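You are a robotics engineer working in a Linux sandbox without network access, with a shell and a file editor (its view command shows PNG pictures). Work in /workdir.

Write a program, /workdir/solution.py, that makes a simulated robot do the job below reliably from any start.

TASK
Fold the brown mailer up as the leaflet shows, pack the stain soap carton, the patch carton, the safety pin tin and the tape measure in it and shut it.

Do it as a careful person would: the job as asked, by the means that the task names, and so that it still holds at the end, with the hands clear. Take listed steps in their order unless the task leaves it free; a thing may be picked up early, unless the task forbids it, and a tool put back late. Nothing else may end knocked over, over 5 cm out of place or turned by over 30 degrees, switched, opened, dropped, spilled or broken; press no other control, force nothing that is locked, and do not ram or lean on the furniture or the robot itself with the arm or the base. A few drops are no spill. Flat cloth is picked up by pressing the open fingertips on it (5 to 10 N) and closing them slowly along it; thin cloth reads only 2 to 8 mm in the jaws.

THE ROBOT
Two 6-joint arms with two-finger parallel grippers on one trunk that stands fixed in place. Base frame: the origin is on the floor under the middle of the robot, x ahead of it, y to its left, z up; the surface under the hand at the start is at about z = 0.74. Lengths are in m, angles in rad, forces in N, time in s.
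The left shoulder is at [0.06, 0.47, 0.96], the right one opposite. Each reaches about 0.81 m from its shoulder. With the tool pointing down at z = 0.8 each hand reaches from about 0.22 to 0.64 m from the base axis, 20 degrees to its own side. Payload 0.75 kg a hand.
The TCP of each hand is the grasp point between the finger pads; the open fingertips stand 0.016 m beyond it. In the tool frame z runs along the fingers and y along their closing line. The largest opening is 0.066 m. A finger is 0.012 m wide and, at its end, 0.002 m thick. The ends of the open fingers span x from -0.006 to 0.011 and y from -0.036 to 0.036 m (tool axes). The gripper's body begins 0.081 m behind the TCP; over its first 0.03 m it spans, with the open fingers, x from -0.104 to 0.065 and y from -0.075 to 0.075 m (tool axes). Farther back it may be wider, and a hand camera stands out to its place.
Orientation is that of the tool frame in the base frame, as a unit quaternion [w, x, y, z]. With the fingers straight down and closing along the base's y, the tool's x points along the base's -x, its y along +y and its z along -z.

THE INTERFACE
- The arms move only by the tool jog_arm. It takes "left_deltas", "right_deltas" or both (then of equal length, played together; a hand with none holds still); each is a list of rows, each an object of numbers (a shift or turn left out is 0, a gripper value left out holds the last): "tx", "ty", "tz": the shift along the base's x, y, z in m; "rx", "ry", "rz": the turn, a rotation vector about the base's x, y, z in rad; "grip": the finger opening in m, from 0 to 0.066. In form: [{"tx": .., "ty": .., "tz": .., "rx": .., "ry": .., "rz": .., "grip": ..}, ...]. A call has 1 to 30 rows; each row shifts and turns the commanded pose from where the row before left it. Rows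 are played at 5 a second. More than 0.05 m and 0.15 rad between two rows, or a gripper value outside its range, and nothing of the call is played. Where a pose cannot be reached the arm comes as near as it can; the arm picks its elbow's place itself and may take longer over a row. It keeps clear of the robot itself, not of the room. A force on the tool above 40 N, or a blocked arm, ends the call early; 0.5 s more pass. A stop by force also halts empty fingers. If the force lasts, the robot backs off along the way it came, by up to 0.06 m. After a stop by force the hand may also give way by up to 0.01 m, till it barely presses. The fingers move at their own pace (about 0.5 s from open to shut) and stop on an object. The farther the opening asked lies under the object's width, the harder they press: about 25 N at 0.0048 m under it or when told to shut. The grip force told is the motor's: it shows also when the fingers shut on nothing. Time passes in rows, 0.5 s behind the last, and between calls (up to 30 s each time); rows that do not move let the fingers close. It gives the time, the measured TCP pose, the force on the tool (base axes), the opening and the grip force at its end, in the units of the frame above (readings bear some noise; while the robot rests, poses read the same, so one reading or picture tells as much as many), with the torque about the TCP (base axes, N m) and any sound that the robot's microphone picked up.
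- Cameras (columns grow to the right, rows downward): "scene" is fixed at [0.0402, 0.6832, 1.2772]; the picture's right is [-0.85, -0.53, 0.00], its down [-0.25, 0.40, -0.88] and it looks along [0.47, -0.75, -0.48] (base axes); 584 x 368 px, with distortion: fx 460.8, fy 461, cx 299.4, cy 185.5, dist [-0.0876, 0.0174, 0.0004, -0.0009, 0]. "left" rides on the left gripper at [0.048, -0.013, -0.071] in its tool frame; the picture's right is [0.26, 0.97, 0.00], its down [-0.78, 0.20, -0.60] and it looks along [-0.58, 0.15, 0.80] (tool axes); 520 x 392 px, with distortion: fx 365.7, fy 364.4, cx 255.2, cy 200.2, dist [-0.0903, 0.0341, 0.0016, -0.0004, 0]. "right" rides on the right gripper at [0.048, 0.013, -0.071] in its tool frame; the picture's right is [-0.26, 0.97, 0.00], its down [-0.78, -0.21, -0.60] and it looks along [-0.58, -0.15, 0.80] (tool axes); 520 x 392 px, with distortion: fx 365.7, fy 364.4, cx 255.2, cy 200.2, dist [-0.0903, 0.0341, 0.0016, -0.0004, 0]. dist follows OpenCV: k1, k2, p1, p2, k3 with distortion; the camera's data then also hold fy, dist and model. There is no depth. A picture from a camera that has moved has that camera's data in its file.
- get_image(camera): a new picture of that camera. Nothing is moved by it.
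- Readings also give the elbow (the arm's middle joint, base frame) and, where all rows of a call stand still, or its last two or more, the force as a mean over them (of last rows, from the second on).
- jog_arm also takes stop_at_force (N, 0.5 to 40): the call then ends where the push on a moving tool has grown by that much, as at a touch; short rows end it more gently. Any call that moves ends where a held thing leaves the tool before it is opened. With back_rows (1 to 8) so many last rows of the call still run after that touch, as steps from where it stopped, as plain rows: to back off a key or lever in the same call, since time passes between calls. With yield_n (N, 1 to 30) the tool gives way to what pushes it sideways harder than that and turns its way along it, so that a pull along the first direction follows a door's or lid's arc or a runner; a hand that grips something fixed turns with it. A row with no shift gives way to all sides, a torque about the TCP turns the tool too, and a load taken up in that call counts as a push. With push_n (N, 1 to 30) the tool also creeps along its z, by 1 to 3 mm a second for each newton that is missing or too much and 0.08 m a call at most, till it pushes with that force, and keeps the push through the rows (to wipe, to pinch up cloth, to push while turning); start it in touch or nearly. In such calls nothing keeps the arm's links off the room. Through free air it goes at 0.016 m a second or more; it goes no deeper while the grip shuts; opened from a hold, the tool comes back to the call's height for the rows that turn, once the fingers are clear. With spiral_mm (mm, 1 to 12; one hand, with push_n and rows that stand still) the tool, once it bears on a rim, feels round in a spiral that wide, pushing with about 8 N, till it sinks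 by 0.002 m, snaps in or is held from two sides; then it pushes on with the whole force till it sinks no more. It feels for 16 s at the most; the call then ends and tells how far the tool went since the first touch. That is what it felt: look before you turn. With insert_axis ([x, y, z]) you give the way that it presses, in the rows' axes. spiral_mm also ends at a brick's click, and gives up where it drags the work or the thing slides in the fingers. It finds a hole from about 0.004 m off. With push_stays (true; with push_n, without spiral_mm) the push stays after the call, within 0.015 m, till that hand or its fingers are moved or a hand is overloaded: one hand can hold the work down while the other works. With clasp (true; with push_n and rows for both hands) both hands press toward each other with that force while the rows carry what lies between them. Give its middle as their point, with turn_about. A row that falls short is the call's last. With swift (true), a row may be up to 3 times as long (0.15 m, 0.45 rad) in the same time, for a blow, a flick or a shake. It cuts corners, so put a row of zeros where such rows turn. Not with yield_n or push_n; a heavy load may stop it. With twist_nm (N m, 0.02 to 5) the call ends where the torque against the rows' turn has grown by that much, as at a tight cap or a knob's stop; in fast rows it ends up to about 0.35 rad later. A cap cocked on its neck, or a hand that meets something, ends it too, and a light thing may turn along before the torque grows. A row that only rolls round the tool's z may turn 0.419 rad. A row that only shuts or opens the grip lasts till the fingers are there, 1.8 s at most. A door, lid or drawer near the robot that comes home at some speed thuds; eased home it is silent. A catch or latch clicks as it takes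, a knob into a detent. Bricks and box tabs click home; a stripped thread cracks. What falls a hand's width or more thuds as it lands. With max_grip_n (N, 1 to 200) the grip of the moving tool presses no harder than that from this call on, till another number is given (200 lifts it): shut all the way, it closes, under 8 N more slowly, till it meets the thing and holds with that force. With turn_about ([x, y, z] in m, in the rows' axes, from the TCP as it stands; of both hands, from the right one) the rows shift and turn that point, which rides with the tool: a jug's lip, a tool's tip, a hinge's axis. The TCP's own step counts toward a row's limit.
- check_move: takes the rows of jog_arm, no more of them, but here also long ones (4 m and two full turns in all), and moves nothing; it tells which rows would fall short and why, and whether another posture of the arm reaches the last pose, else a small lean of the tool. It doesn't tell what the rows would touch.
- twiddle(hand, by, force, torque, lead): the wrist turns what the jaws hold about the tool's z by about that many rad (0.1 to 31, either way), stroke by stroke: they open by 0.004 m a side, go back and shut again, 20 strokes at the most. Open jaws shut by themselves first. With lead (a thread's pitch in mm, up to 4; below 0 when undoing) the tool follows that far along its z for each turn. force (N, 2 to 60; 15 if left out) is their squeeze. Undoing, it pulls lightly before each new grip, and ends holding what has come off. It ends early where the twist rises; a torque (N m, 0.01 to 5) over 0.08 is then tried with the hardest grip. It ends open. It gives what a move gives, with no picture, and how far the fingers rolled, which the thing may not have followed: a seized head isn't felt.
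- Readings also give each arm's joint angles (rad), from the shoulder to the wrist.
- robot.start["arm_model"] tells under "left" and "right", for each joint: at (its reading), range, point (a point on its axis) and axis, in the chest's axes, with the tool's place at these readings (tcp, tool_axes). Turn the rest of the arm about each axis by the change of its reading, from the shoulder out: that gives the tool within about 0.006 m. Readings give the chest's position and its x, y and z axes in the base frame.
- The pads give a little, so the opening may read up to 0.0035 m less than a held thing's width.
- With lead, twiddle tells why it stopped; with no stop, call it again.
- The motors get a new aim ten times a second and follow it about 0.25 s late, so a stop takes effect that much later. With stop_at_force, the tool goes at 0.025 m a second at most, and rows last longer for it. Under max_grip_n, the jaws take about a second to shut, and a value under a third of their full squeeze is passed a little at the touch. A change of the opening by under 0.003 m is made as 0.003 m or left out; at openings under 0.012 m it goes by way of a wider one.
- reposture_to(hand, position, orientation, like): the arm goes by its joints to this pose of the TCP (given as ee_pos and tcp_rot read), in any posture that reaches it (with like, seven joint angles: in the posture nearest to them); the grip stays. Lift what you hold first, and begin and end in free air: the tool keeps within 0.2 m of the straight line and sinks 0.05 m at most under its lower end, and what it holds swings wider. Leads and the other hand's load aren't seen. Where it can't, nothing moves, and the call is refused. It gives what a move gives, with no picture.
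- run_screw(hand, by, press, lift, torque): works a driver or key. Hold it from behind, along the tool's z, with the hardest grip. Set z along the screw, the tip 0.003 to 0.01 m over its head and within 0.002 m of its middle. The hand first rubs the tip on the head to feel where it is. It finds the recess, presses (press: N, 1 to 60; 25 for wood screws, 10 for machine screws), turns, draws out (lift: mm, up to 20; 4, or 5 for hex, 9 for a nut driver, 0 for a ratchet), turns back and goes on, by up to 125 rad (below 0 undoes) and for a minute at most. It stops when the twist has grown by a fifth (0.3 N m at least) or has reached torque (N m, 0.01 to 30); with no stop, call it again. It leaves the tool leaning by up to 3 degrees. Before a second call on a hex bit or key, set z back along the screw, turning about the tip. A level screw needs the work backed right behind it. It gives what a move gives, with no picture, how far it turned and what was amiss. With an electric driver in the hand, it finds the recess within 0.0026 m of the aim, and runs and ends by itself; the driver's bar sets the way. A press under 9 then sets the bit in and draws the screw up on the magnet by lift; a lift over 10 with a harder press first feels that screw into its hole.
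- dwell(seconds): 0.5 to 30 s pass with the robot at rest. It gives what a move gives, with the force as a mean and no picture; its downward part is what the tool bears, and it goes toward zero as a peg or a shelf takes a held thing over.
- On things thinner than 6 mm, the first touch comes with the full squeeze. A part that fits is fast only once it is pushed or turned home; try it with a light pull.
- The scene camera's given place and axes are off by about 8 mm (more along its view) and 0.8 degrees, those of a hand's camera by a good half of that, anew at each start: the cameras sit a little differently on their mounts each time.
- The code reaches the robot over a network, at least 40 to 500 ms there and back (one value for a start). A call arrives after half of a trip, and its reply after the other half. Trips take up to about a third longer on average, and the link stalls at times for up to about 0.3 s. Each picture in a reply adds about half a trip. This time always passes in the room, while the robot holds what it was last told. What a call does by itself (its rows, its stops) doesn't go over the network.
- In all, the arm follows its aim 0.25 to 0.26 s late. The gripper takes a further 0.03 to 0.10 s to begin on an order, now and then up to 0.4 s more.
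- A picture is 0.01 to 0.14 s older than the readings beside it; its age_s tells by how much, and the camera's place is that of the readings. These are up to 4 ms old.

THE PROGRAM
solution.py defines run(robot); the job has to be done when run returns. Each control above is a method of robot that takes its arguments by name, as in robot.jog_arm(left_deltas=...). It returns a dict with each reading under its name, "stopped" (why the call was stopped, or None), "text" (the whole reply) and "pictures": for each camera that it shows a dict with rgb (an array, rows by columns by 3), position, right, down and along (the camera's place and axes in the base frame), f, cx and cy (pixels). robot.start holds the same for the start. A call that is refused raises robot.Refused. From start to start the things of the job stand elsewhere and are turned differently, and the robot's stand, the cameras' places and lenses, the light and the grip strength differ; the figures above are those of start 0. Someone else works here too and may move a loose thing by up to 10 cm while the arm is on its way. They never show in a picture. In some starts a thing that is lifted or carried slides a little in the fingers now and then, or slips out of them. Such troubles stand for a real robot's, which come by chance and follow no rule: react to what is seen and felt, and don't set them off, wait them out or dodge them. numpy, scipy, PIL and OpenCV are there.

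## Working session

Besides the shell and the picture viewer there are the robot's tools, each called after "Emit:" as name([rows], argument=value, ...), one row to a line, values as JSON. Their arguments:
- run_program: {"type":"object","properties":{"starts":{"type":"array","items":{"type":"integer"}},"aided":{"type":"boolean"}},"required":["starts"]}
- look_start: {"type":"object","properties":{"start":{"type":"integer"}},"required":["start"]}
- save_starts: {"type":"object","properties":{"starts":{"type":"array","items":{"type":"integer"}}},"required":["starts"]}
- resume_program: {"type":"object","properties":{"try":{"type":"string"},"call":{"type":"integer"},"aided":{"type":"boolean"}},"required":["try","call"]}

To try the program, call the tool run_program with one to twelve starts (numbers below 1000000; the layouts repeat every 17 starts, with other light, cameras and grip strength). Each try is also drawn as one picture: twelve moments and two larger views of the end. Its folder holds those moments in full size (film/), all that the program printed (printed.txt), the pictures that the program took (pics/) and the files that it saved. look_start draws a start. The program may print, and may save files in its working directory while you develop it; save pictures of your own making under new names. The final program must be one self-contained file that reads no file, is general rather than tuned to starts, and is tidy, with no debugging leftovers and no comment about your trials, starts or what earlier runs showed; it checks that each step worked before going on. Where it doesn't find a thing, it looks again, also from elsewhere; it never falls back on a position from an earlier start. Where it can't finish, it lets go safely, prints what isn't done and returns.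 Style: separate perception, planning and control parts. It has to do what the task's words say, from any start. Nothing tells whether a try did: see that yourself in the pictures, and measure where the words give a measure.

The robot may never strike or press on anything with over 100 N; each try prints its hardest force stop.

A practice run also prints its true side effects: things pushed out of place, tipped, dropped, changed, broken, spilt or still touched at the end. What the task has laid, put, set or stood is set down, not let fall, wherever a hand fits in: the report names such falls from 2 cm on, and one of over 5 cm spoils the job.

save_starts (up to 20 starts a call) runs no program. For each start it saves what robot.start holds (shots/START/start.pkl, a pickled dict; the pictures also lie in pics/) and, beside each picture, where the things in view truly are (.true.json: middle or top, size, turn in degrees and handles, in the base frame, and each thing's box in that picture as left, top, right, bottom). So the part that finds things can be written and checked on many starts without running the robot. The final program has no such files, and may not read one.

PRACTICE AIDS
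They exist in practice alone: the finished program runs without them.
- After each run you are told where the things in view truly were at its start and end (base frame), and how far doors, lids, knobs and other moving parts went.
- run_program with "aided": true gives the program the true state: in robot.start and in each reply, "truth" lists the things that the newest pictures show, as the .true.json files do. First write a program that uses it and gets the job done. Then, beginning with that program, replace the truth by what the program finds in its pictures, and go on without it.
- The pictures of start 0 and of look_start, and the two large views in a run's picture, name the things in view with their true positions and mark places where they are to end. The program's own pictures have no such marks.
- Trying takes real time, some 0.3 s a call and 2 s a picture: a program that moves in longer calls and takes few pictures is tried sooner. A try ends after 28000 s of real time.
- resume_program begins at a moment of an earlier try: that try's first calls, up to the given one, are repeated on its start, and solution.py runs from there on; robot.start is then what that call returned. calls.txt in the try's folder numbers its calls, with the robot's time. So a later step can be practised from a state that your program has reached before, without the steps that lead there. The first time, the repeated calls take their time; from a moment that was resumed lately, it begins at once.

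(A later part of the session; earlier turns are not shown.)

Emit:
resume_program(try="runs/022_start0", call=7, aided=true)

```text
start 0: the program ran to its end; ended at 66 s after 17 calls; force stops 0; side effects: none; picture: runs/027_start0/film.png
truly, at the start (base frame, m): brown mailer middle [0.346, -0.151, 0.741], turned -104.0 degrees; stain soap carton middle [0.353, 0.232, 0.757], turned 0.0 degrees; brown mailer inside top [0.35, -0.152, 0.743], turned -104.0 degrees; patch carton middle [0.475, 0.148, 0.756], turned 0.0 degrees; safety pin tin middle [0.353, 0.148, 0.757], turned -90.0 degrees; tape measure middle [0.477, 0.232, 0.756], turned 0.0 degrees; brown mailer front wall middle [0.251, -0.127, 0.741], turned to 0.0 degrees (shut 90.0, open 0.0); brown mailer left outer wall middle [0.379, -0.02, 0.741], turned to 0.0 degrees (shut 90.0, open 0.0); brown mailer back wall middle [0.441, -0.174, 0.741], turned to -0.0 degrees (shut 90.0, open 0.0); brown mailer left front ear middle [0.283, -0.002, 0.741], turned to -0.0 degrees (shut 90.0, open 0.0); brown mailer left wall top middle [0.387, 0.014, 0.741], turned to 0.0 degrees (shut 90.0, open 0.0); brown mailer left back ear middle [0.471, -0.048, 0.741], turned to 0.0 degrees (shut 90.0, open 0.0); brown mailer left inner wall middle [0.395, 0.047, 0.741], turned to 0.0 degrees (shut 90.0, open 0.0); brown mailer right outer wall middle [0.314, -0.282, 0.741], turned to 0.0 degrees (shut 90.0, open 0.0); brown mailer right back ear middle [0.409, -0.3, 0.741], turned to 0.0 degrees (shut 90.0, open 0.0); brown mailer right wall top middle [0.305, -0.316, 0.741], turned to 0.0 degrees (shut 90.0, open 0.0)
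truly, at the end (base frame, m): brown mailer middle [0.309, -0.192, 0.742], turned -94.0 degrees; stain soap carton middle [0.353, 0.232, 0.757], turned 0.0 degrees; brown mailer inside top [0.313, -0.192, 0.743], turned -94.0 degrees; patch carton middle [0.475, 0.148, 0.756], turned 0.0 degrees; safety pin tin middle [0.353, 0.148, 0.757], turned -90.0 degrees; tape measure middle [0.477, 0.232, 0.756], turned 0.0 degrees; brown mailer left back ear middle [0.415, -0.072, 0.752], turned to 20.6 degrees (shut 90.0, open 0.0); brown mailer left outer wall middle [0.32, -0.057, 0.742], turned to 0.0 degrees (shut 90.0, open 0.0); brown mailer left lid wing middle [0.514, -0.091, 0.742], turned to 0.0 degrees (shut 90.0, open 0.0); brown mailer left wall top middle [0.322, -0.023, 0.742], turned to 0.0 degrees (shut 90.0, open 0.0); brown mailer left inner wall middle [0.325, 0.012, 0.742], turned to 0.1 degrees (shut 90.0, open 0.0); brown mailer back wall middle [0.407, -0.199, 0.742], turned to -0.0 degrees (shut 90.0, open 0.0); brown mailer lid middle [0.503, -0.207, 0.741], turned to 0.0 degrees (shut 90.0, open 0.0); brown mailer left front ear middle [0.223, -0.055, 0.742], turned to 0.0 degrees (shut 90.0, open 0.0); brown mailer front wall middle [0.212, -0.185, 0.741], turned to -0.0 degrees (shut 90.0, open 0.0); brown mailer tuck flap middle [0.596, -0.213, 0.742], turned to 0.1 degrees (shut 90.0, open 0.0)
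truly, parts that move: brown mailer front wall turns from 90 (shut) to 0 (open) degrees: 0 at the start, 0 to 0 on the way, -0 at the end; brown mailer left outer wall turns from 90 (shut) to 0 (open) degrees: 0 at the start, 0 to 0 on the way, 0 at the end; brown mailer back wall turns from 90 (shut) to 0 (open) degrees: -0 at the start, -0 to -0 on the way, -0 at the end; brown mailer left front ear turns from 90 (shut) to 0 (open) degrees: -0 at the start, -0 to -0 on the way, 0 at the end; brown mailer left wall top turns from 90 (shut) to 0 (open) degrees: 0 at the start, 0 to 0 on the way, 0 at the end; brown mailer left back ear turns from 90 (shut) to 0 (open) degrees: 0 at the start, 0 to 47 on the way, 20.6 at the end; brown mailer left inner wall turns from 90 (shut) to 0 (open) degrees: 0 at the start, 0 to 0.1 on the way, 0.1 at the end; brown mailer right outer wall turns from 90 (shut) to 0 (open) degrees: 0 at the start, 0 to 0 on the way, 0 at the end
8 pry R 208,-120,2 e-2,-4,0 F-2,-2,8 o47 |   
9 pry R 208,-111,24 e-1,2,4 F-1,-1,12 o46 | rw=47  
10 pry R 208,-122,75 e-2,-2,-1 F1,-0,-2 o62 | @313,-187,-4.5 lo=-2 lt=22 rw=19  
11 pry R 89,-133,1 e-3,-5,-0 F-1,-3,6 o54 |   
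12 pry R 89,-123,27 e-1,2,5 F-2,-1,16 o53 | rbe=47  
13 pry R 86,-135,77 e-2,-1,-1 F-2,-0,-3 o66 | @312,-190,-4.1 rbe=15  
14 pry R -3,-206,1 e-5,-3,-1 F-2,-2,3 o52 | @313,-188,-4.6 lo=0 lt=2  
15 pry R -4,-199,19 e-2,0,-2 F-1,-1,4 o42 | @312,-187,-4.8 lo=-1 lt=19  
16 pry R -4,-213,78 e-1,-1,1 F-1,-1,-2 o66 | @313,-185,-4.7 lt=15  
17 script L -55,510,193 e1,-2,-0 F2,-1,-0 o30 | R -3,-213,132 e0,-1,2 F0,-0,-2 o66 |   
18 pry R -5,197,3 e-4,-5,-13 F1,4,0 o42 | @313,-188,-4.6 lo=-0 lt=-0  
19 pry R -3,189,18 e1,-2,-1 F1,2,6 o41 |   
20 pry R -1,208,77 e-1,0,-2 F0,-1,-2 o66 | @312,-191,-3.9   
21 pry R 92,133,1 e0,2,-1 F4,7,6 o61 | @312,-193,-3.4   
22 pry R 92,124,25 e-0,0,2 F2,2,8 o59 | @312,-193,-3.0 lbe=47  
23 pry R 91,132,77 e-2,-0,0 F0,-0,-3 o66 | @309,-192,-4.2 lbe=21  
== end: call 24 t=65 @309,-192,-4.2 lbe=21 rbe=15 rw=19
```

```bash
cd /workdir && ls -la . src dev runs | head -100 && wc -l src/*.py dev/*.py
```

```text
.:
total 40
drwxr-xr-x  8 agent agent 4096 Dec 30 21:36 .
drwxr-xr-x 22 root  root  4096 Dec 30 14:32 ..
drwxr-xr-x  3 agent agent 4096 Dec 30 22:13 dev
drwxr-xr-x  2 agent agent 4096 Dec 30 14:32 pics
drwxr-xr-x 28 agent agent 4096 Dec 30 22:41 runs
drwxr-xr-x 19 agent agent 4096 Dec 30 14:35 shots
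-rw-r--r--  1 agent agent  692 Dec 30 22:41 solution.py
drwxr-xr-x  3 agent agent 4096 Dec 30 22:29 src
drwxr-xr-x  3 agent agent 4096 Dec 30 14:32 start0

dev:
total 424
drwxr-xr-x 3 agent agent   4096 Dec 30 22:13 .
drwxr-xr-x 8 agent agent   4096 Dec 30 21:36 ..
-rw-r--r-- 1 agent agent    934 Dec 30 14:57 X_0.pkl
drwxr-xr-x 2 agent agent   4096 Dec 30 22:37 __pycache__
-rw-r--r-- 1 agent agent   1073 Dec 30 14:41 beam.py
-rw-r--r-- 1 agent agent   4753 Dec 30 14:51 blank.py
-rw-r--r-- 1 agent agent   1119 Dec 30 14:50 bundle.py
-rw-r--r-- 1 agent agent 296229 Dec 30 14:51 cal_0.pkl
-rw-r--r-- 1 agent agent   2101 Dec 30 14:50 calfit.py
-rw-r--r-- 1 agent agent   1664 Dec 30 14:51 calfit2.py
-rw-r--r-- 1 agent agent   2667 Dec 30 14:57 calfit3.py
-rw-r--r-- 1 agent agent   5322 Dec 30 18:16 ctl.py
-rw-r--r-- 1 agent agent    370 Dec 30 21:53 dry.py
-rw-r--r-- 1 agent agent    552 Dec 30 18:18 ex.py
-rw-r--r-- 1 agent agent   3090 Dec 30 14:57 fing.py
-rw-r--r-- 1 agent agent   1662 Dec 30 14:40 geo.py
-rw-r--r-- 1 agent agent   1477 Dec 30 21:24 grip.py
-rw-r--r-- 1 agent agent   1189 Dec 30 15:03 ident.py
-rw-r--r-- 1 agent agent   1111 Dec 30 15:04 ident2.py
-rw-r--r-- 1 agent agent   1017 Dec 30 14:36 kin.py
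-rw-r--r-- 1 agent agent   6145 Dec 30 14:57 lib.py
-rw-r--r-- 1 agent agent    655 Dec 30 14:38 mont.py
-rw-r--r-- 1 agent agent   1021 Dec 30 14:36 proj0.py
-rw-r--r-- 1 agent agent    793 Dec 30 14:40 rect.py
-rw-r--r-- 1 agent agent   1696 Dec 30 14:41 rect2.py
-rw-r--r-- 1 agent agent   5851 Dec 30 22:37 rig.py
-rw-r--r-- 1 agent agent   1490 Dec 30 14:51 tips.py
-rw-r--r-- 1 agent agent    536 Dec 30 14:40 true_poses.npy
-rw-r--r-- 1 agent agent   7028 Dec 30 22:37 view.py

runs:
total 112
drwxr-xr-x 28 agent agent 4096 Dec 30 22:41 .
drwxr-xr-x  8 agent agent 4096 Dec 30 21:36 ..
drwxr-xr-x  4 agent agent 4096 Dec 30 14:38 002_start0
drwxr-xr-x  4 agent agent 4096 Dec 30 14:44 003_start0
drwxr-xr-x  4 agent agent 4096 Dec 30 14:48 004_start0
drwxr-xr-x  4 agent agent 4096 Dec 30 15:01 005_start0
drwxr-xr-x  4 agent agent 4096 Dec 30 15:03 006_start0
drwxr-xr-x  4 agent agent 4096 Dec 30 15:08 007_start0
drwxr-xr-x  4 agent agent 4096 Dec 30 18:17 008_start0
drwxr-xr-x  4 agent agent 4096 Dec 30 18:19 009_start0
drwxr-xr-x  4 agent agent 4096 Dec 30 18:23 010_start0
drwxr-xr-x  4 agent agent 4096 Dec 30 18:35 011_start0
drwxr-xr-x  4 agent agent 4096 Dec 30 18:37 012_start0
drwxr-xr-x  4 agent agent 4096 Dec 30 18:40 013_start0
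drwxr-xr-x  4 agent agent 4096 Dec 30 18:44 014_start0
drwxr-xr-x  4 agent agent 4096 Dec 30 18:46 015_start0
drwxr-xr-x  4 agent agent 4096 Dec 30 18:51 016_start0
drwxr-xr-x  3 agent agent 4096 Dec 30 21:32 017_start0
drwxr-xr-x  4 agent agent 4096 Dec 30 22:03 018_start0
drwxr-xr-x  4 agent agent 4096 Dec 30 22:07 019_start0
drwxr-xr-x  4 agent agent 4096 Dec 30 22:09 020_start0
drwxr-xr-x  4 agent agent 4096 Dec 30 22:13 021_start0
drwxr-xr-x  4 agent agent 4096 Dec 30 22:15 022_start0
drwxr-xr-x  4 agent agent 4096 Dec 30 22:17 023_start0
drwxr-xr-x  4 agent agent 4096 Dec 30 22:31 024_start0
drwxr-xr-x  4 agent agent 4096 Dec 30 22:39 025_start0
drwxr-xr-x  4 agent agent 4096 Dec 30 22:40 026_start0
drwxr-xr-x  4 agent agent 4096 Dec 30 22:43 027_start0

src:
total 40
drwxr-xr-x 3 agent agent 4096 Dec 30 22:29 .
drwxr-xr-x 8 agent agent 4096 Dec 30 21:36 ..
drwxr-xr-x 2 agent agent 4096 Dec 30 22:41 __pycache__
-rw-r--r-- 1 agent agent 7295 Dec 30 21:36 a_geometry.py
-rw-r--r-- 1 agent agent 7729 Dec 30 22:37 c_control.py
-rw-r--r-- 1 agent agent 4875 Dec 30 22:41 d_skills.py
-rw-r--r-- 1 agent agent 2945 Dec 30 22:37 e_steps.py
  178 src/a_geometry.py
  157 src/c_control.py
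   92 src/d_skills.py
   47 src/e_steps.py
   18 dev/beam.py
   66 dev/blank.py
   19 dev/bundle.py
   31 dev/calfit.py
   24 dev/calfit2.py
   37 dev/calfit3.py
   92 dev/ctl.py
    7 dev/dry.py
    9 dev/ex.py
   42 dev/fing.py
   35 dev/geo.py
   25 dev/grip.py
   18 dev/ident.py
   15 dev/ident2.py
   23 dev/kin.py
  119 dev/lib.py
   14 dev/mont.py
   21 dev/proj0.py
   16 dev/rect.py
   24 dev/rect2.py
   92 dev/rig.py
   19 dev/tips.py
  107 dev/view.py
 1347 total
```

```bash
cd /workdir && cat src/a_geometry.py src/c_control.py
```

```text
"""Folds the brown mailer, packs the four goods into it and shuts it."""
import cv2
import numpy as np
from scipy.spatial.transform import Rotation

# =====================================================================================================
# Geometry: the arms and the mailer. Lengths are in mm, the mailer's angles in degrees.
# =====================================================================================================

DEG = np.pi / 180
TABLE = 740.0
UP = np.array([0.0, 0.0, 1.0])
HANDS = ("left", "right")
SIDE = {"left": 1, "right": -1}
OTHER = {"left": "right", "right": "left"}


def sin(degrees):
    return np.sin(degrees * DEG)


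def cos(degrees):
    return np.cos(degrees * DEG)


def unit(vector):
    vector = np.asarray(vector, float)
    return vector / np.linalg.norm(vector)


def cross(a, b):
    return np.array([a[1] * b[2] - a[2] * b[1], a[2] * b[0] - a[0] * b[2], a[0] * b[1] - a[1] * b[0]])


def turn(vector):
    """The rotation matrix of a rotation vector (rad)."""
    return cv2.Rodrigues(np.asarray(vector, float))[0]


def turn_of(matrix):
    return Rotation.from_matrix(matrix).as_rotvec()


def heading(degrees):
    return np.array([cos(degrees), sin(degrees), 0.0])


def bearing(vector):
    return np.arctan2(vector[1], vector[0]) / DEG


def tool_axes(pointing, closing):
    z = unit(pointing)
    y = unit(closing - np.dot(closing, z) * z)
    return np.c_[cross(y, z), y, z]


class Chain:
    """Kinematics of one arm."""
    UPPER, FORE, HAND = np.array([59.55, 0.0, 300.0]), 300.0, 199.7
    RANGE = np.array([[-3.05, 3.05], [-1.81, 1.22], [0.04, 3.10], [-3.05, 3.05], [-1.83, 2.19], [-3.05, 3.05]])
    FLANGE = np.array([[0.0, 0, 1], [0, 1, 0], [-1, 0, 0]])

    def __init__(self, hand):
        self.sign = -SIDE[hand]
        self.shoulder = np.array([60.0, 470.0 * SIDE[hand], 960.0])

    def links(self, q):
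        """The TCP, the tool's axes, and each joint's axis and a point on it."""
        s = self.sign
        waist = turn([0, 0, s * q[0]])
        elbow = self.shoulder + waist @ turn([0, q[1], 0]) @ self.UPPER
        fore = waist @ turn([0, q[1] + q[2] - np.pi / 2, 0])
        wrist = elbow + self.FORE * fore[:, 0]
        rolled = fore @ turn([s * q[3], 0, 0])
        bent = rolled @ turn([0, q[4], 0])
        axes = np.array([s * UP, waist[:, 1], waist[:, 1], s * fore[:, 0], rolled[:, 1], s * bent[:, 0]])
        points = np.array([self.shoulder, self.shoulder, elbow, wrist, wrist, wrist])
        return wrist + self.HAND * bent[:, 0], bent @ turn([s * q[5], 0, 0]) @ self.FLANGE, axes, points

    def pose(self, q):
        return self.links(q)[:2]

    def joints(self, place, axes):
        """The joint angles for a pose, or None where it is out of reach."""
        wrist = place - self.HAND * axes[:, 2] - self.shoulder
        upper, offset = np.linalg.norm(self.UPPER), np.arctan2(self.UPPER[0], self.UPPER[2])
        bend = (wrist @ wrist - upper ** 2 - self.FORE ** 2) / (2 * upper * self.FORE)
        if abs(bend) > 1:
            return None
        bend, waist = np.arccos(bend), np.arctan2(wrist[1], wrist[0])
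        lift = np.arctan2(np.hypot(*wrist[:2]), wrist[2])
        lift -= np.arctan2(self.FORE * np.sin(bend), upper + self.FORE * np.cos(bend))
        m = (turn([0, 0, waist]) @ turn([0, lift + bend - np.pi / 2, 0])).T @ axes @ self.FLANGE.T
        q = np.array([self.sign * waist, lift - offset, bend + offset, self.sign * np.arctan2(m[1, 0], -m[2, 0]),
                      np.arccos(np.clip(m[0, 0], -1, 1)), self.sign * np.arctan2(m[0, 1], m[0, 2])])
        return q if np.all((q > self.RANGE[:, 0]) & (q < self.RANGE[:, 1])) else None


CARD = 3.0
WALL_U, WALL_HEIGHT = 66.5, 62.8
LID_U, TUCK_U = 129.3, 259.3
EAR_V, OUTER_V, TOP_V, INNER_V, WING_V = 100.0, 103.3, 166.3, 173.1, 92.0


def mailer_panels():
    """name: (parent, a point of the crease, the crease's axis, the outline), all in the flat blank's frame:
    u towards the lid, v to the left, w up. Parents come before their children."""
    def both(half):
        return half + [(u, -v) for u, v in half[::-1]]

    panels = {
        "base": (None, (0, 0), (0, 0), both([(-WALL_U, OUTER_V), (WALL_U, OUTER_V)])),
        "front": ("base", (-WALL_U, 0), (0, 1),
                  both([(-118.3, 0.1), (-121.5, 7.8), (-LID_U, 11), (-LID_U, EAR_V), (-WALL_U, EAR_V)])),
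        "back": ("base", (WALL_U, 0), (0, -1), both([(WALL_U, EAR_V), (LID_U, EAR_V)])),
        "lid": ("back", (LID_U, 0), (0, -1), both([(LID_U, WING_V), (TUCK_U, WING_V)])),
        "tuck": ("lid", (TUCK_U, 0), (0, -1),
                 both([(TUCK_U, 87.3), (294.8, 87.3), (304.9, 84.4), (312.6, 76.5), (315.3, 66.5)])),
    }
    ear = [(69, EAR_V), (69, 158), (71, 160.8), (111, 160.8), (124.4, 136.3), (127, EAR_V)]
    tabs = [(u, v) for a, b in ((-45, -24), (24, 45)) for u, v in ((a, 232.4), (a + 1, 234.2), (b - 1, 234.2), (b, 232.4))]
    flaps = {
        "front ear": ("front", EAR_V, [(-u, v) for u, v in ear[::-1]]),
        "back ear": ("back", EAR_V, ear),
        "outer": ("base", OUTER_V, [(-67, OUTER_V), (-67, TOP_V), (67, TOP_V), (67, OUTER_V)]),
        "top": ("{} outer", TOP_V, [(-63.3, TOP_V), (-63, INNER_V), (63, INNER_V), (63.3, TOP_V)]),
        "inner": ("{} top", INNER_V, [(-63, INNER_V), (-60.3, 232.4), *tabs, (60.3, 232.4), (63, INNER_V)]),
        "wing": ("lid", WING_V, [(131.7, WING_V), (133.1, 102.7), (141.2, 115.5), (150.9, 124.4), (161.2, 132.4),
                                 (186.6, 147), (235.3, 147), (253.7, WING_V)]),
    }
    for side, s in SIDE.items():
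        for name, (parent, crease, outline) in flaps.items():
            panels[f"{side} {name}"] = (parent.format(side), (0, s * crease), (s, 0), [(u, s * v) for u, v in outline[::s]])
    return {name: (parent, np.array([*point, CARD / 2]), np.array([*axis, 0.0]), np.array(outline, float))
            for name, (parent, point, axis, outline) in panels.items()}


PANELS = mailer_panels()
CREASES = list(PANELS)[1:]


class Mailer:
    """Where the mailer is on the table and how far each of its creases is folded."""

    def __init__(self, x, y, yaw, folds=None):
        self.origin, self.yaw = np.array([x, y, TABLE], float), float(yaw)
        self.folds = {name: 0.0 for name in CREASES} | (folds or {})

    def but(self, folds):
        return Mailer(*self.origin[:2], self.yaw, self.folds | folds)

    @property
    def axes(self):
        return turn(UP * self.yaw * DEG)

    def at(self, u, v, w=0.0):
        return self.origin + self.axes @ (u, v, w)

    def along(self, u, v, w=0.0):
        return self.axes @ (u, v, w)

    def local(self, place):
        return (place - self.origin) @ self.axes

    def frames(self):
        """For each panel, the turn and shift that take a point of the flat blank to where it is now."""
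        frames = {"base": (self.axes, self.origin)}
        for name in CREASES:
            parent, point, axis, _ = PANELS[name]
            axes, origin = frames[parent]
            folded = axes @ turn(axis * self.folds[name] * DEG)
            frames[name] = (folded, origin + axes @ point - folded @ point)
        return frames

    def on(self, panel, u, v, w=CARD / 2):
        axes, origin = self.frames()[panel]
        return origin + axes @ (u, v, w)
from a_geometry import *


# =====================================================================================================
# Control: soft, sagging joints are steered by a model of their give and friction.
# =====================================================================================================

class Trouble(Exception):
    """A step could not be done."""


class Aim:
    """A pose for a hand: a point of its fingers (in tool axes) at a place, with the force that it is to exert."""

    def __init__(self, place, axes, tip=(0, 0, 0), grip=None, push=(0, 0, 0), pace=None, by_joints=False):
        self.place, self.axes, self.tip = place - axes @ tip, axes, np.asarray(tip, float)
        self.grip, self.push, self.pace, self.by_joints = grip, np.asarray(push, float), pace, by_joints


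class Grip:
    """The hand stands still until its fingers have reached an opening or met something."""

    def __init__(self, opening):
        self.opening = opening


def fingertip(opening=0.0, finger=0):
    """The end of the finger on the tool's +y (1) or -y (-1) side, or the middle between them (0)."""
    return np.array([3.2, finger * opening / 2, 16.0])


class Arm:
    GIVE = np.array([0.0027, 0.0027, 0.0033, 0.0135, 0.0072, 0.0135])
    FRICTION = np.array([0.0051, 0.0012, 0.004, 0.0022, 0.002, 0.005])
    FRICTION_PER_LOAD = np.array([0, 0.0015, 0.0008, 0.0015, 0.0015, 0])

    def __init__(self, hand, reply):
        self.hand, self.chain = hand, Chain(hand)
        self.errors = np.zeros(18)
        self.read(reply)
        self.anchor()

    def read(self, reply):
        w, x, y, z = reply[self.hand + "_tcp_rot"]
        self.q = np.array(reply[self.hand + "_joint angles"])[[0, 1, 3, 4, 5, 6]]
        solved = self.chain.joints(1000 * np.array(reply[self.hand + "_ee_pos"]), Rotation.from_quat([x, y, z, w]).as_matrix())
        if solved is not None and np.abs(solved - self.q).max() < 0.01:
            self.q = (self.q + solved) / 2
        self.force = np.array(reply.get(self.hand + "_mean force", reply[self.hand + "_wrist_force"]))
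        self.opening = 1000 * reply[self.hand + "_opening"]

    def anchor(self):
        """Starts afresh from the measured pose, as the robot does after a stop."""
        self.slip, self.goal, self.push, self.settled = np.zeros(6), self.q.copy(), np.zeros(3), 0
        self.command = self.chain.pose(self.servo(self.q))

    def load(self, q, push=np.zeros(3), tip=np.zeros(3)):
        """The joint torques (N m) from the arm's weight and from the answer to a push."""
        place, tool, axes, points = self.chain.links(q)
        shoulder, elbow, wrist = points[0], points[2], points[3]
        masses = ((0.79, shoulder + 0.69 * (elbow - shoulder), 2), (0.32, elbow + 0.35 * (wrist - elbow), 3),
                  (0.41, elbow + 0.84 * (wrist - elbow), 4), (0.12, wrist + 46 * tool[:, 2], 5),
                  (0.6, wrist + 110 * tool[:, 2] - 15 * tool[:, 0], 6))
        moments = np.cross(place + tool @ tip - points, -push)
        for mass, centre, joints in masses:
            moments[:joints, :2] += 9.81 * mass * (centre - points[:joints])[:, 1::-1] * (-1, 1)
        return (moments * axes).sum(1) / 1000

    def servo(self, q, push=np.zeros(3), tip=np.zeros(3)):
        load = self.load(q, push, tip)
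        return q - self.GIVE * load + self.slip * (self.FRICTION + self.FRICTION_PER_LOAD * np.abs(load))

    def pose(self, q=None, errors=None):
        """The true pose of the TCP. errors: joint offsets, shift and turn of the arm's foot, and the joints' flex."""
        q, errors = self.q if q is None else q, self.errors if errors is None else errors
        place, axes = self.chain.pose(q + errors[:6] + errors[12:18] * self.load(q))
        foot = turn(errors[9:12])
        return self.chain.shoulder + errors[6:9] + foot @ (place - self.chain.shoulder), foot @ axes

    def where(self, tip):
        place, axes = self.pose()
        return place + axes @ tip

    def readings_for(self, place, axes):
        foot = turn(self.errors[9:12])
        q = self.chain.joints(self.chain.shoulder + (place - self.errors[6:9] - self.chain.shoulder) @ foot, foot.T @ axes)
        if q is None:
            raise Trouble(f"the {self.hand} hand cannot reach {np.round(place)}")
        q = q - self.errors[:6]
        return q - self.errors[12:18] * self.load(q)

    def rows(self, aims, pace, twist):
        """The rows of jog_arm that lead through the aims, at pace mm and twist rad a row at most."""
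        rows = []
        for aim in aims:
            if isinstance(aim, Grip):
                rows += self.rows_to(*self.command, aim.opening)
                continue
            first, last, push = self.goal, self.readings_for(aim.place, aim.axes), self.push
            place, axes = self.pose(first)
            shift, swing = aim.place - place, turn_of(aim.axes @ axes.T)
            count = max(np.linalg.norm(shift) / (aim.pace or pace), np.linalg.norm(swing) / twist,
                        np.linalg.norm(aim.push - push) / 6, aim.by_joints * np.abs(last - first).max() / twist, 1)
            count = int(np.ceil(count - 0.02))
            for share in np.arange(1, count + 1) / count:
                if aim.by_joints:
                    q = first + share * (last - first)
                else:
                    q = self.readings_for(place + share * shift, turn(share * swing) @ axes)
                self.slip = np.clip(self.slip + (q - self.goal) / 0.002, -1, 1)
                self.goal, self.push = q, push + share * (aim.push - push)
                rows += self.rows_to(*self.chain.pose(self.servo(q, self.push, aim.tip)), aim.grip)
        return rows

    def rows_to(self, place, axes, grip):
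        step = np.r_[(place - self.command[0]) / 1000, turn_of(axes @ self.command[1].T)]
        count = int(max(np.linalg.norm(step[:3]) / 0.0495, np.linalg.norm(step[3:]) / 0.149)) + 1
        row = dict(zip(("tx", "ty", "tz", "rx", "ry", "rz"), (step / count).round(8).tolist()))
        if grip is not None:
            row["grip"] = float(grip) / 1000
        self.command = place, axes
        return [row] * count

    def settle(self):
        """In free air the readings tell where the robot's commanded pose really is."""
        self.settled += 1
        gain = max(1 / self.settled, 0.3)
        (place, axes), (seen_place, seen_axes) = self.command, self.chain.pose(self.servo(self.q))
        self.command = place + gain * (seen_place - place), axes @ turn(gain * turn_of(axes.T @ seen_axes))


class Hands:
    def __init__(self, robot):
        self.robot = robot
        self.arms = {hand: Arm(hand, robot.start) for hand in HANDS}

    def __getitem__(self, hand):
        return self.arms[hand]

    def move(self, aims, pace=45, twist=0.14, wait=0.0, free=(), **options):
        """Leads each hand in aims through its list. free names the hands that end in free air."""
        rows = {hand: self.arms[hand].rows(way, pace, twist) for hand, way in aims.items()}
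        length = max(map(len, rows.values())) + round(5 * wait)
        rows = {hand: some + [{"tx": 0.0}] * (length - len(some)) for hand, some in rows.items()}
        heard = ""
        for first in range(0, length, 30):
            reply = self.robot.jog_arm(**{hand + "_deltas": some[first:first + 30] for hand, some in rows.items()}, **options)
            heard += reply["text"]
            for arm in self.arms.values():
                arm.read(reply)
            if reply["stopped"]:
                for arm in self.arms.values():
                    arm.anchor()
                raise Trouble(reply["stopped"])
        for hand in free:
            self.arms[hand].settle()
        return heard
```

```bash
cd /workdir && cat src/d_skills.py src/e_steps.py solution.py
```

```text
from c_control import *

OPEN = 66.0


class Skills:
    """Moves of the hands that are told in the mailer's frame."""

    def __init__(self, robot):
        self.robot, self.hands = robot, Hands(robot)
        self.mailer, self.holds = None, {}

    def move(self, aims, **options):
        return self.hands.move(aims, **options)

    def tool(self, lean, toward, closing=None):
        """Tool axes that point down, leaning toward a heading in the mailer's frame."""
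        yaw = self.mailer.yaw
        closing = toward + 90 if closing is None else closing
        return tool_axes(sin(lean) * heading(yaw + toward) - cos(lean) * UP, heading(yaw + closing))

    def lean_to_reach(self, hand, place, toward, least):
        """The smallest lean with which the arm is not stretched out at the place."""
        for lean in range(least, 60):
            wrist = place - 216 * self.tool(lean, toward)[:, 2]
            if np.linalg.norm(wrist - self.hands[hand].chain.shoulder) < 578:
                break
        return lean

    def rise(self, hand, height, grip=None):
        """The aim straight above the hand, with its fingertips at a height over the table."""
        place, axes = self.hands[hand].pose(self.hands[hand].goal)
        place = place + axes @ fingertip()
        return Aim(np.r_[place[:2], max(place[2], TABLE + height)], axes, fingertip(), grip)

    # ----- holding the mailer down

    def hold_way(self, hand, u, v, toward, lean=0, opening=50, over=90, drag=(0, 0, 0)):
        """The way to a spot just over the place where two fingertips are to hold the mailer down."""
        place = self.mailer.at(u, v, CARD)
        axes = self.tool(max(self.lean_to_reach(hand, spot, toward, lean) for spot in (place, place + drag)), toward)
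        self.holds[hand] = place, axes
        return [Aim(place - over / -axes[2, 2] * axes[:, 2], axes, fingertip(), opening, by_joints=True),
                Aim(place + 14 * UP, axes, fingertip(), pace=30)]

    def pressing(self, hand, force=15, push=np.zeros(3), pace=8):
        place, axes = self.holds[hand]
        return Aim(place, axes, fingertip(), push=push - force * UP, pace=pace)

    def press_way(self, hand, force=15):
        return [self.pressing(hand, 0), self.pressing(hand, force)]

    def unhold_way(self, hand, height=90):
        place, axes = self.holds.pop(hand)
        return [Aim(place + 10 * UP, axes, fingertip(), pace=10), Aim(place - height / -axes[2, 2] * axes[:, 2], axes, fingertip())]

    def drag(self, x, y, yaw, force=10):
        """Slides the mailer to a new place under the holding hands."""
        start, self.mailer, ways = self.mailer, Mailer(x, y, yaw, self.mailer.folds), {}
        for hand, (place, axes) in self.holds.items():
            self.holds[hand] = self.mailer.at(*start.local(place)), self.mailer.axes @ start.axes.T @ axes
        longest = max(np.linalg.norm(self.holds[hand][0] - self.hands[hand].where(fingertip())) for hand in self.holds)
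        for hand in self.holds:
            shift = self.holds[hand][0] - self.hands[hand].where(fingertip())
            pull = 0.55 * force * shift / max(np.linalg.norm(shift), 5)
            ways[hand] = [self.pressing(hand, force, pull, max(15 * np.linalg.norm(shift) / longest, 0.1)), self.pressing(hand, force)]
        self.move(ways)

    # ----- getting a flat flap off the table

    def pry(self, hand, panel, edge, outward, depth, finger, angle=45, dip=3, gap=6, force=15, squeeze=7):
        """One fingertip presses at a flat flap's crease, the other squeezes its edge, and the hand tilts.
        The crease keeps the flap off the table afterwards."""
        out = heading(self.mailer.yaw + outward)
        span = min(depth + 1, OPEN - gap)
        heel = self.mailer.on(panel, *edge, CARD) - span * out

        def aim(tilt, opening, grip=None, up=0, force=0, **how):
            axes = turn(cross(out, UP) * tilt * DEG) @ tool_axes(-UP, finger * out)
            return Aim(heel + up * UP, axes, fingertip(opening, -finger), grip, -force * UP, **how)

        arm, wide = self.hands[hand], span + gap
        self.move({hand: [aim(-dip, wide, wide, 75, by_joints=True), aim(-dip, wide, up=10, pace=30), aim(-dip, wide, pace=6),
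                          aim(-dip, wide, force=force), aim(-dip, span - 3, span - 18, force=force)]}, wait=0.6, max_grip_n=squeeze)
        caught = arm.opening
        heel = arm.where(fingertip(caught, -finger))
        self.move({hand: [aim(-dip, caught, force=force), aim(angle, caught, force=force)]}, wait=0.4)
        held = arm.opening > caught - 2.5
        self.move({hand: [aim(0.6 * angle, caught, force=3), aim(0.6 * angle, wide, wide, 1), Grip(wide),
                          aim(0.6 * angle, wide, up=8), aim(0.6 * angle, wide, up=60)]}, free=[hand])
        self.mailer.folds[panel] = 0.55 * (angle - 9.5) * held
        return held
from d_skills import *


class Job(Skills):
    lane = -200

    def wing_pinch(self, state, back=0, grip=None, depth=18, **how):
        """The right hand's aim with the right wing between its fingers."""
        axes = state.frames()["right wing"][0]
        return Aim(state.on("right wing", 210, depth - back - 147), tool_axes(axes[:, 1], -axes[:, 2]), fingertip(), grip, **how)

    def raise_lid(self):
        self.pry("right", "right wing", (210, -147), -90, 55, -1)
        self.look()

        def state(back, wing):
            return self.mailer.but({"back": back, "lid": min(back, 6), "right wing": wing})
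        self.move({"left": self.hold_way("left", -10, 60, -70, opening=50, over=60) + self.press_way("left"),
                   "right": [self.rise("right", 110), self.wing_pinch(state(0, 42), 45, 56, by_joints=True), self.wing_pinch(state(0, 42), 16)]}, free=["right"])
        self.move({"right": [self.wing_pinch(state(0, 42), pace=10), Grip(0)]}, max_grip_n=200)
        self.move({"right": [self.wing_pinch(state(*folds)) for folds in ((10, 36), (25, 28), (40, 20), (60, 10), (82, 0))]}, pace=30, wait=1)
        self.move({"right": [self.wing_pinch(state(*folds)) for folds in ((62, 5), (46, 10))]}, pace=30)
        self.move({"left": self.unhold_way("left", 60)}, free=["left"])
        self.mailer = Mailer(385, self.lane, 0, state(46, 10).folds)
        self.move({"right": [self.wing_pinch(self.mailer)]}, pace=20)
        self.move({"right": [Grip(50), self.wing_pinch(self.mailer, 50)]}, free=["right"])
        self.look()

    def wing_fork(self, fold, depth=14, opening=OPEN, **how):
        """The right hand's aim with the right wing between its fingers, for a fold of the back wall."""
        state = self.mailer.but({"back": fold, "right wing": 0})
        slant = 30 * abs(cos(fold + state.folds["lid"]))
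        axes = tool_axes(self.mailer.along(0, cos(slant), -sin(slant)), -state.frames()["lid"][0][:, 2])
        return Aim(state.on("right wing", 210, -147, 0), axes, fingertip(opening, 1) + (0, 1, -depth), opening, **how)

    def overfold_back_wall(self):
        def fork(fold):
            return self.wing_fork(fold, np.interp(fold, (30, 70), (30, 48)), np.interp(fold, (50, 90), (50, 22)))
        start = self.mailer.folds["back"] - 6
        self.move({"left": self.hold_way("left", 0, 205, -90, 25, OPEN, 60) + self.press_way("left"),
                   "right": [self.rise("right", 130), self.wing_fork(start, -70, 50, by_joints=True), self.wing_fork(start, -5, 50)]}, free=["right"])
        self.mailer.folds["lid"] += 6
        self.move({"right": [fork(fold) for fold in (start, *np.linspace(start + 10, 146, 8))]}, pace=30, wait=3)
        self.mailer.folds["back"] = 146
        self.move({"right": [fork(fold) for fold in (130, 112)] + [self.wing_fork(92, 48, 40), self.wing_fork(90, -30, 40)]}, pace=30, free=["right"])
        self.mailer.folds["back"] = 86
        self.look()
import sys; sys.path[:0]=['/workdir/src','/workdir/dev']
from rig import *
from e_steps import *
def script(j,rig):
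    def upd():
        if not rig.dry: j.mailer=copy.deepcopy(rig.true)
    upd(); j.pry('right','right wing',(210,-147),-90,55,-1); upd()
    j.pry('right','right back ear',(91,-160.8),-90,60.8,-1); upd()
    j.pry('right','right inner',(0,-232.4),-90,59.3,-1); upd()
    j.move({'left':[Aim(np.array([300,330,950.]),j.tool(10,0),by_joints=True)],'right':[j.rise('right',130)]})
    j.pry('right','left inner',(0,232.4),90,59.3,1); upd()
    j.pry('right','left back ear',(91,160.8),90,60.8,1); j.look()
    rig.mark('end')
def run(robot): aided(robot,Job,script,22,'ready')
```

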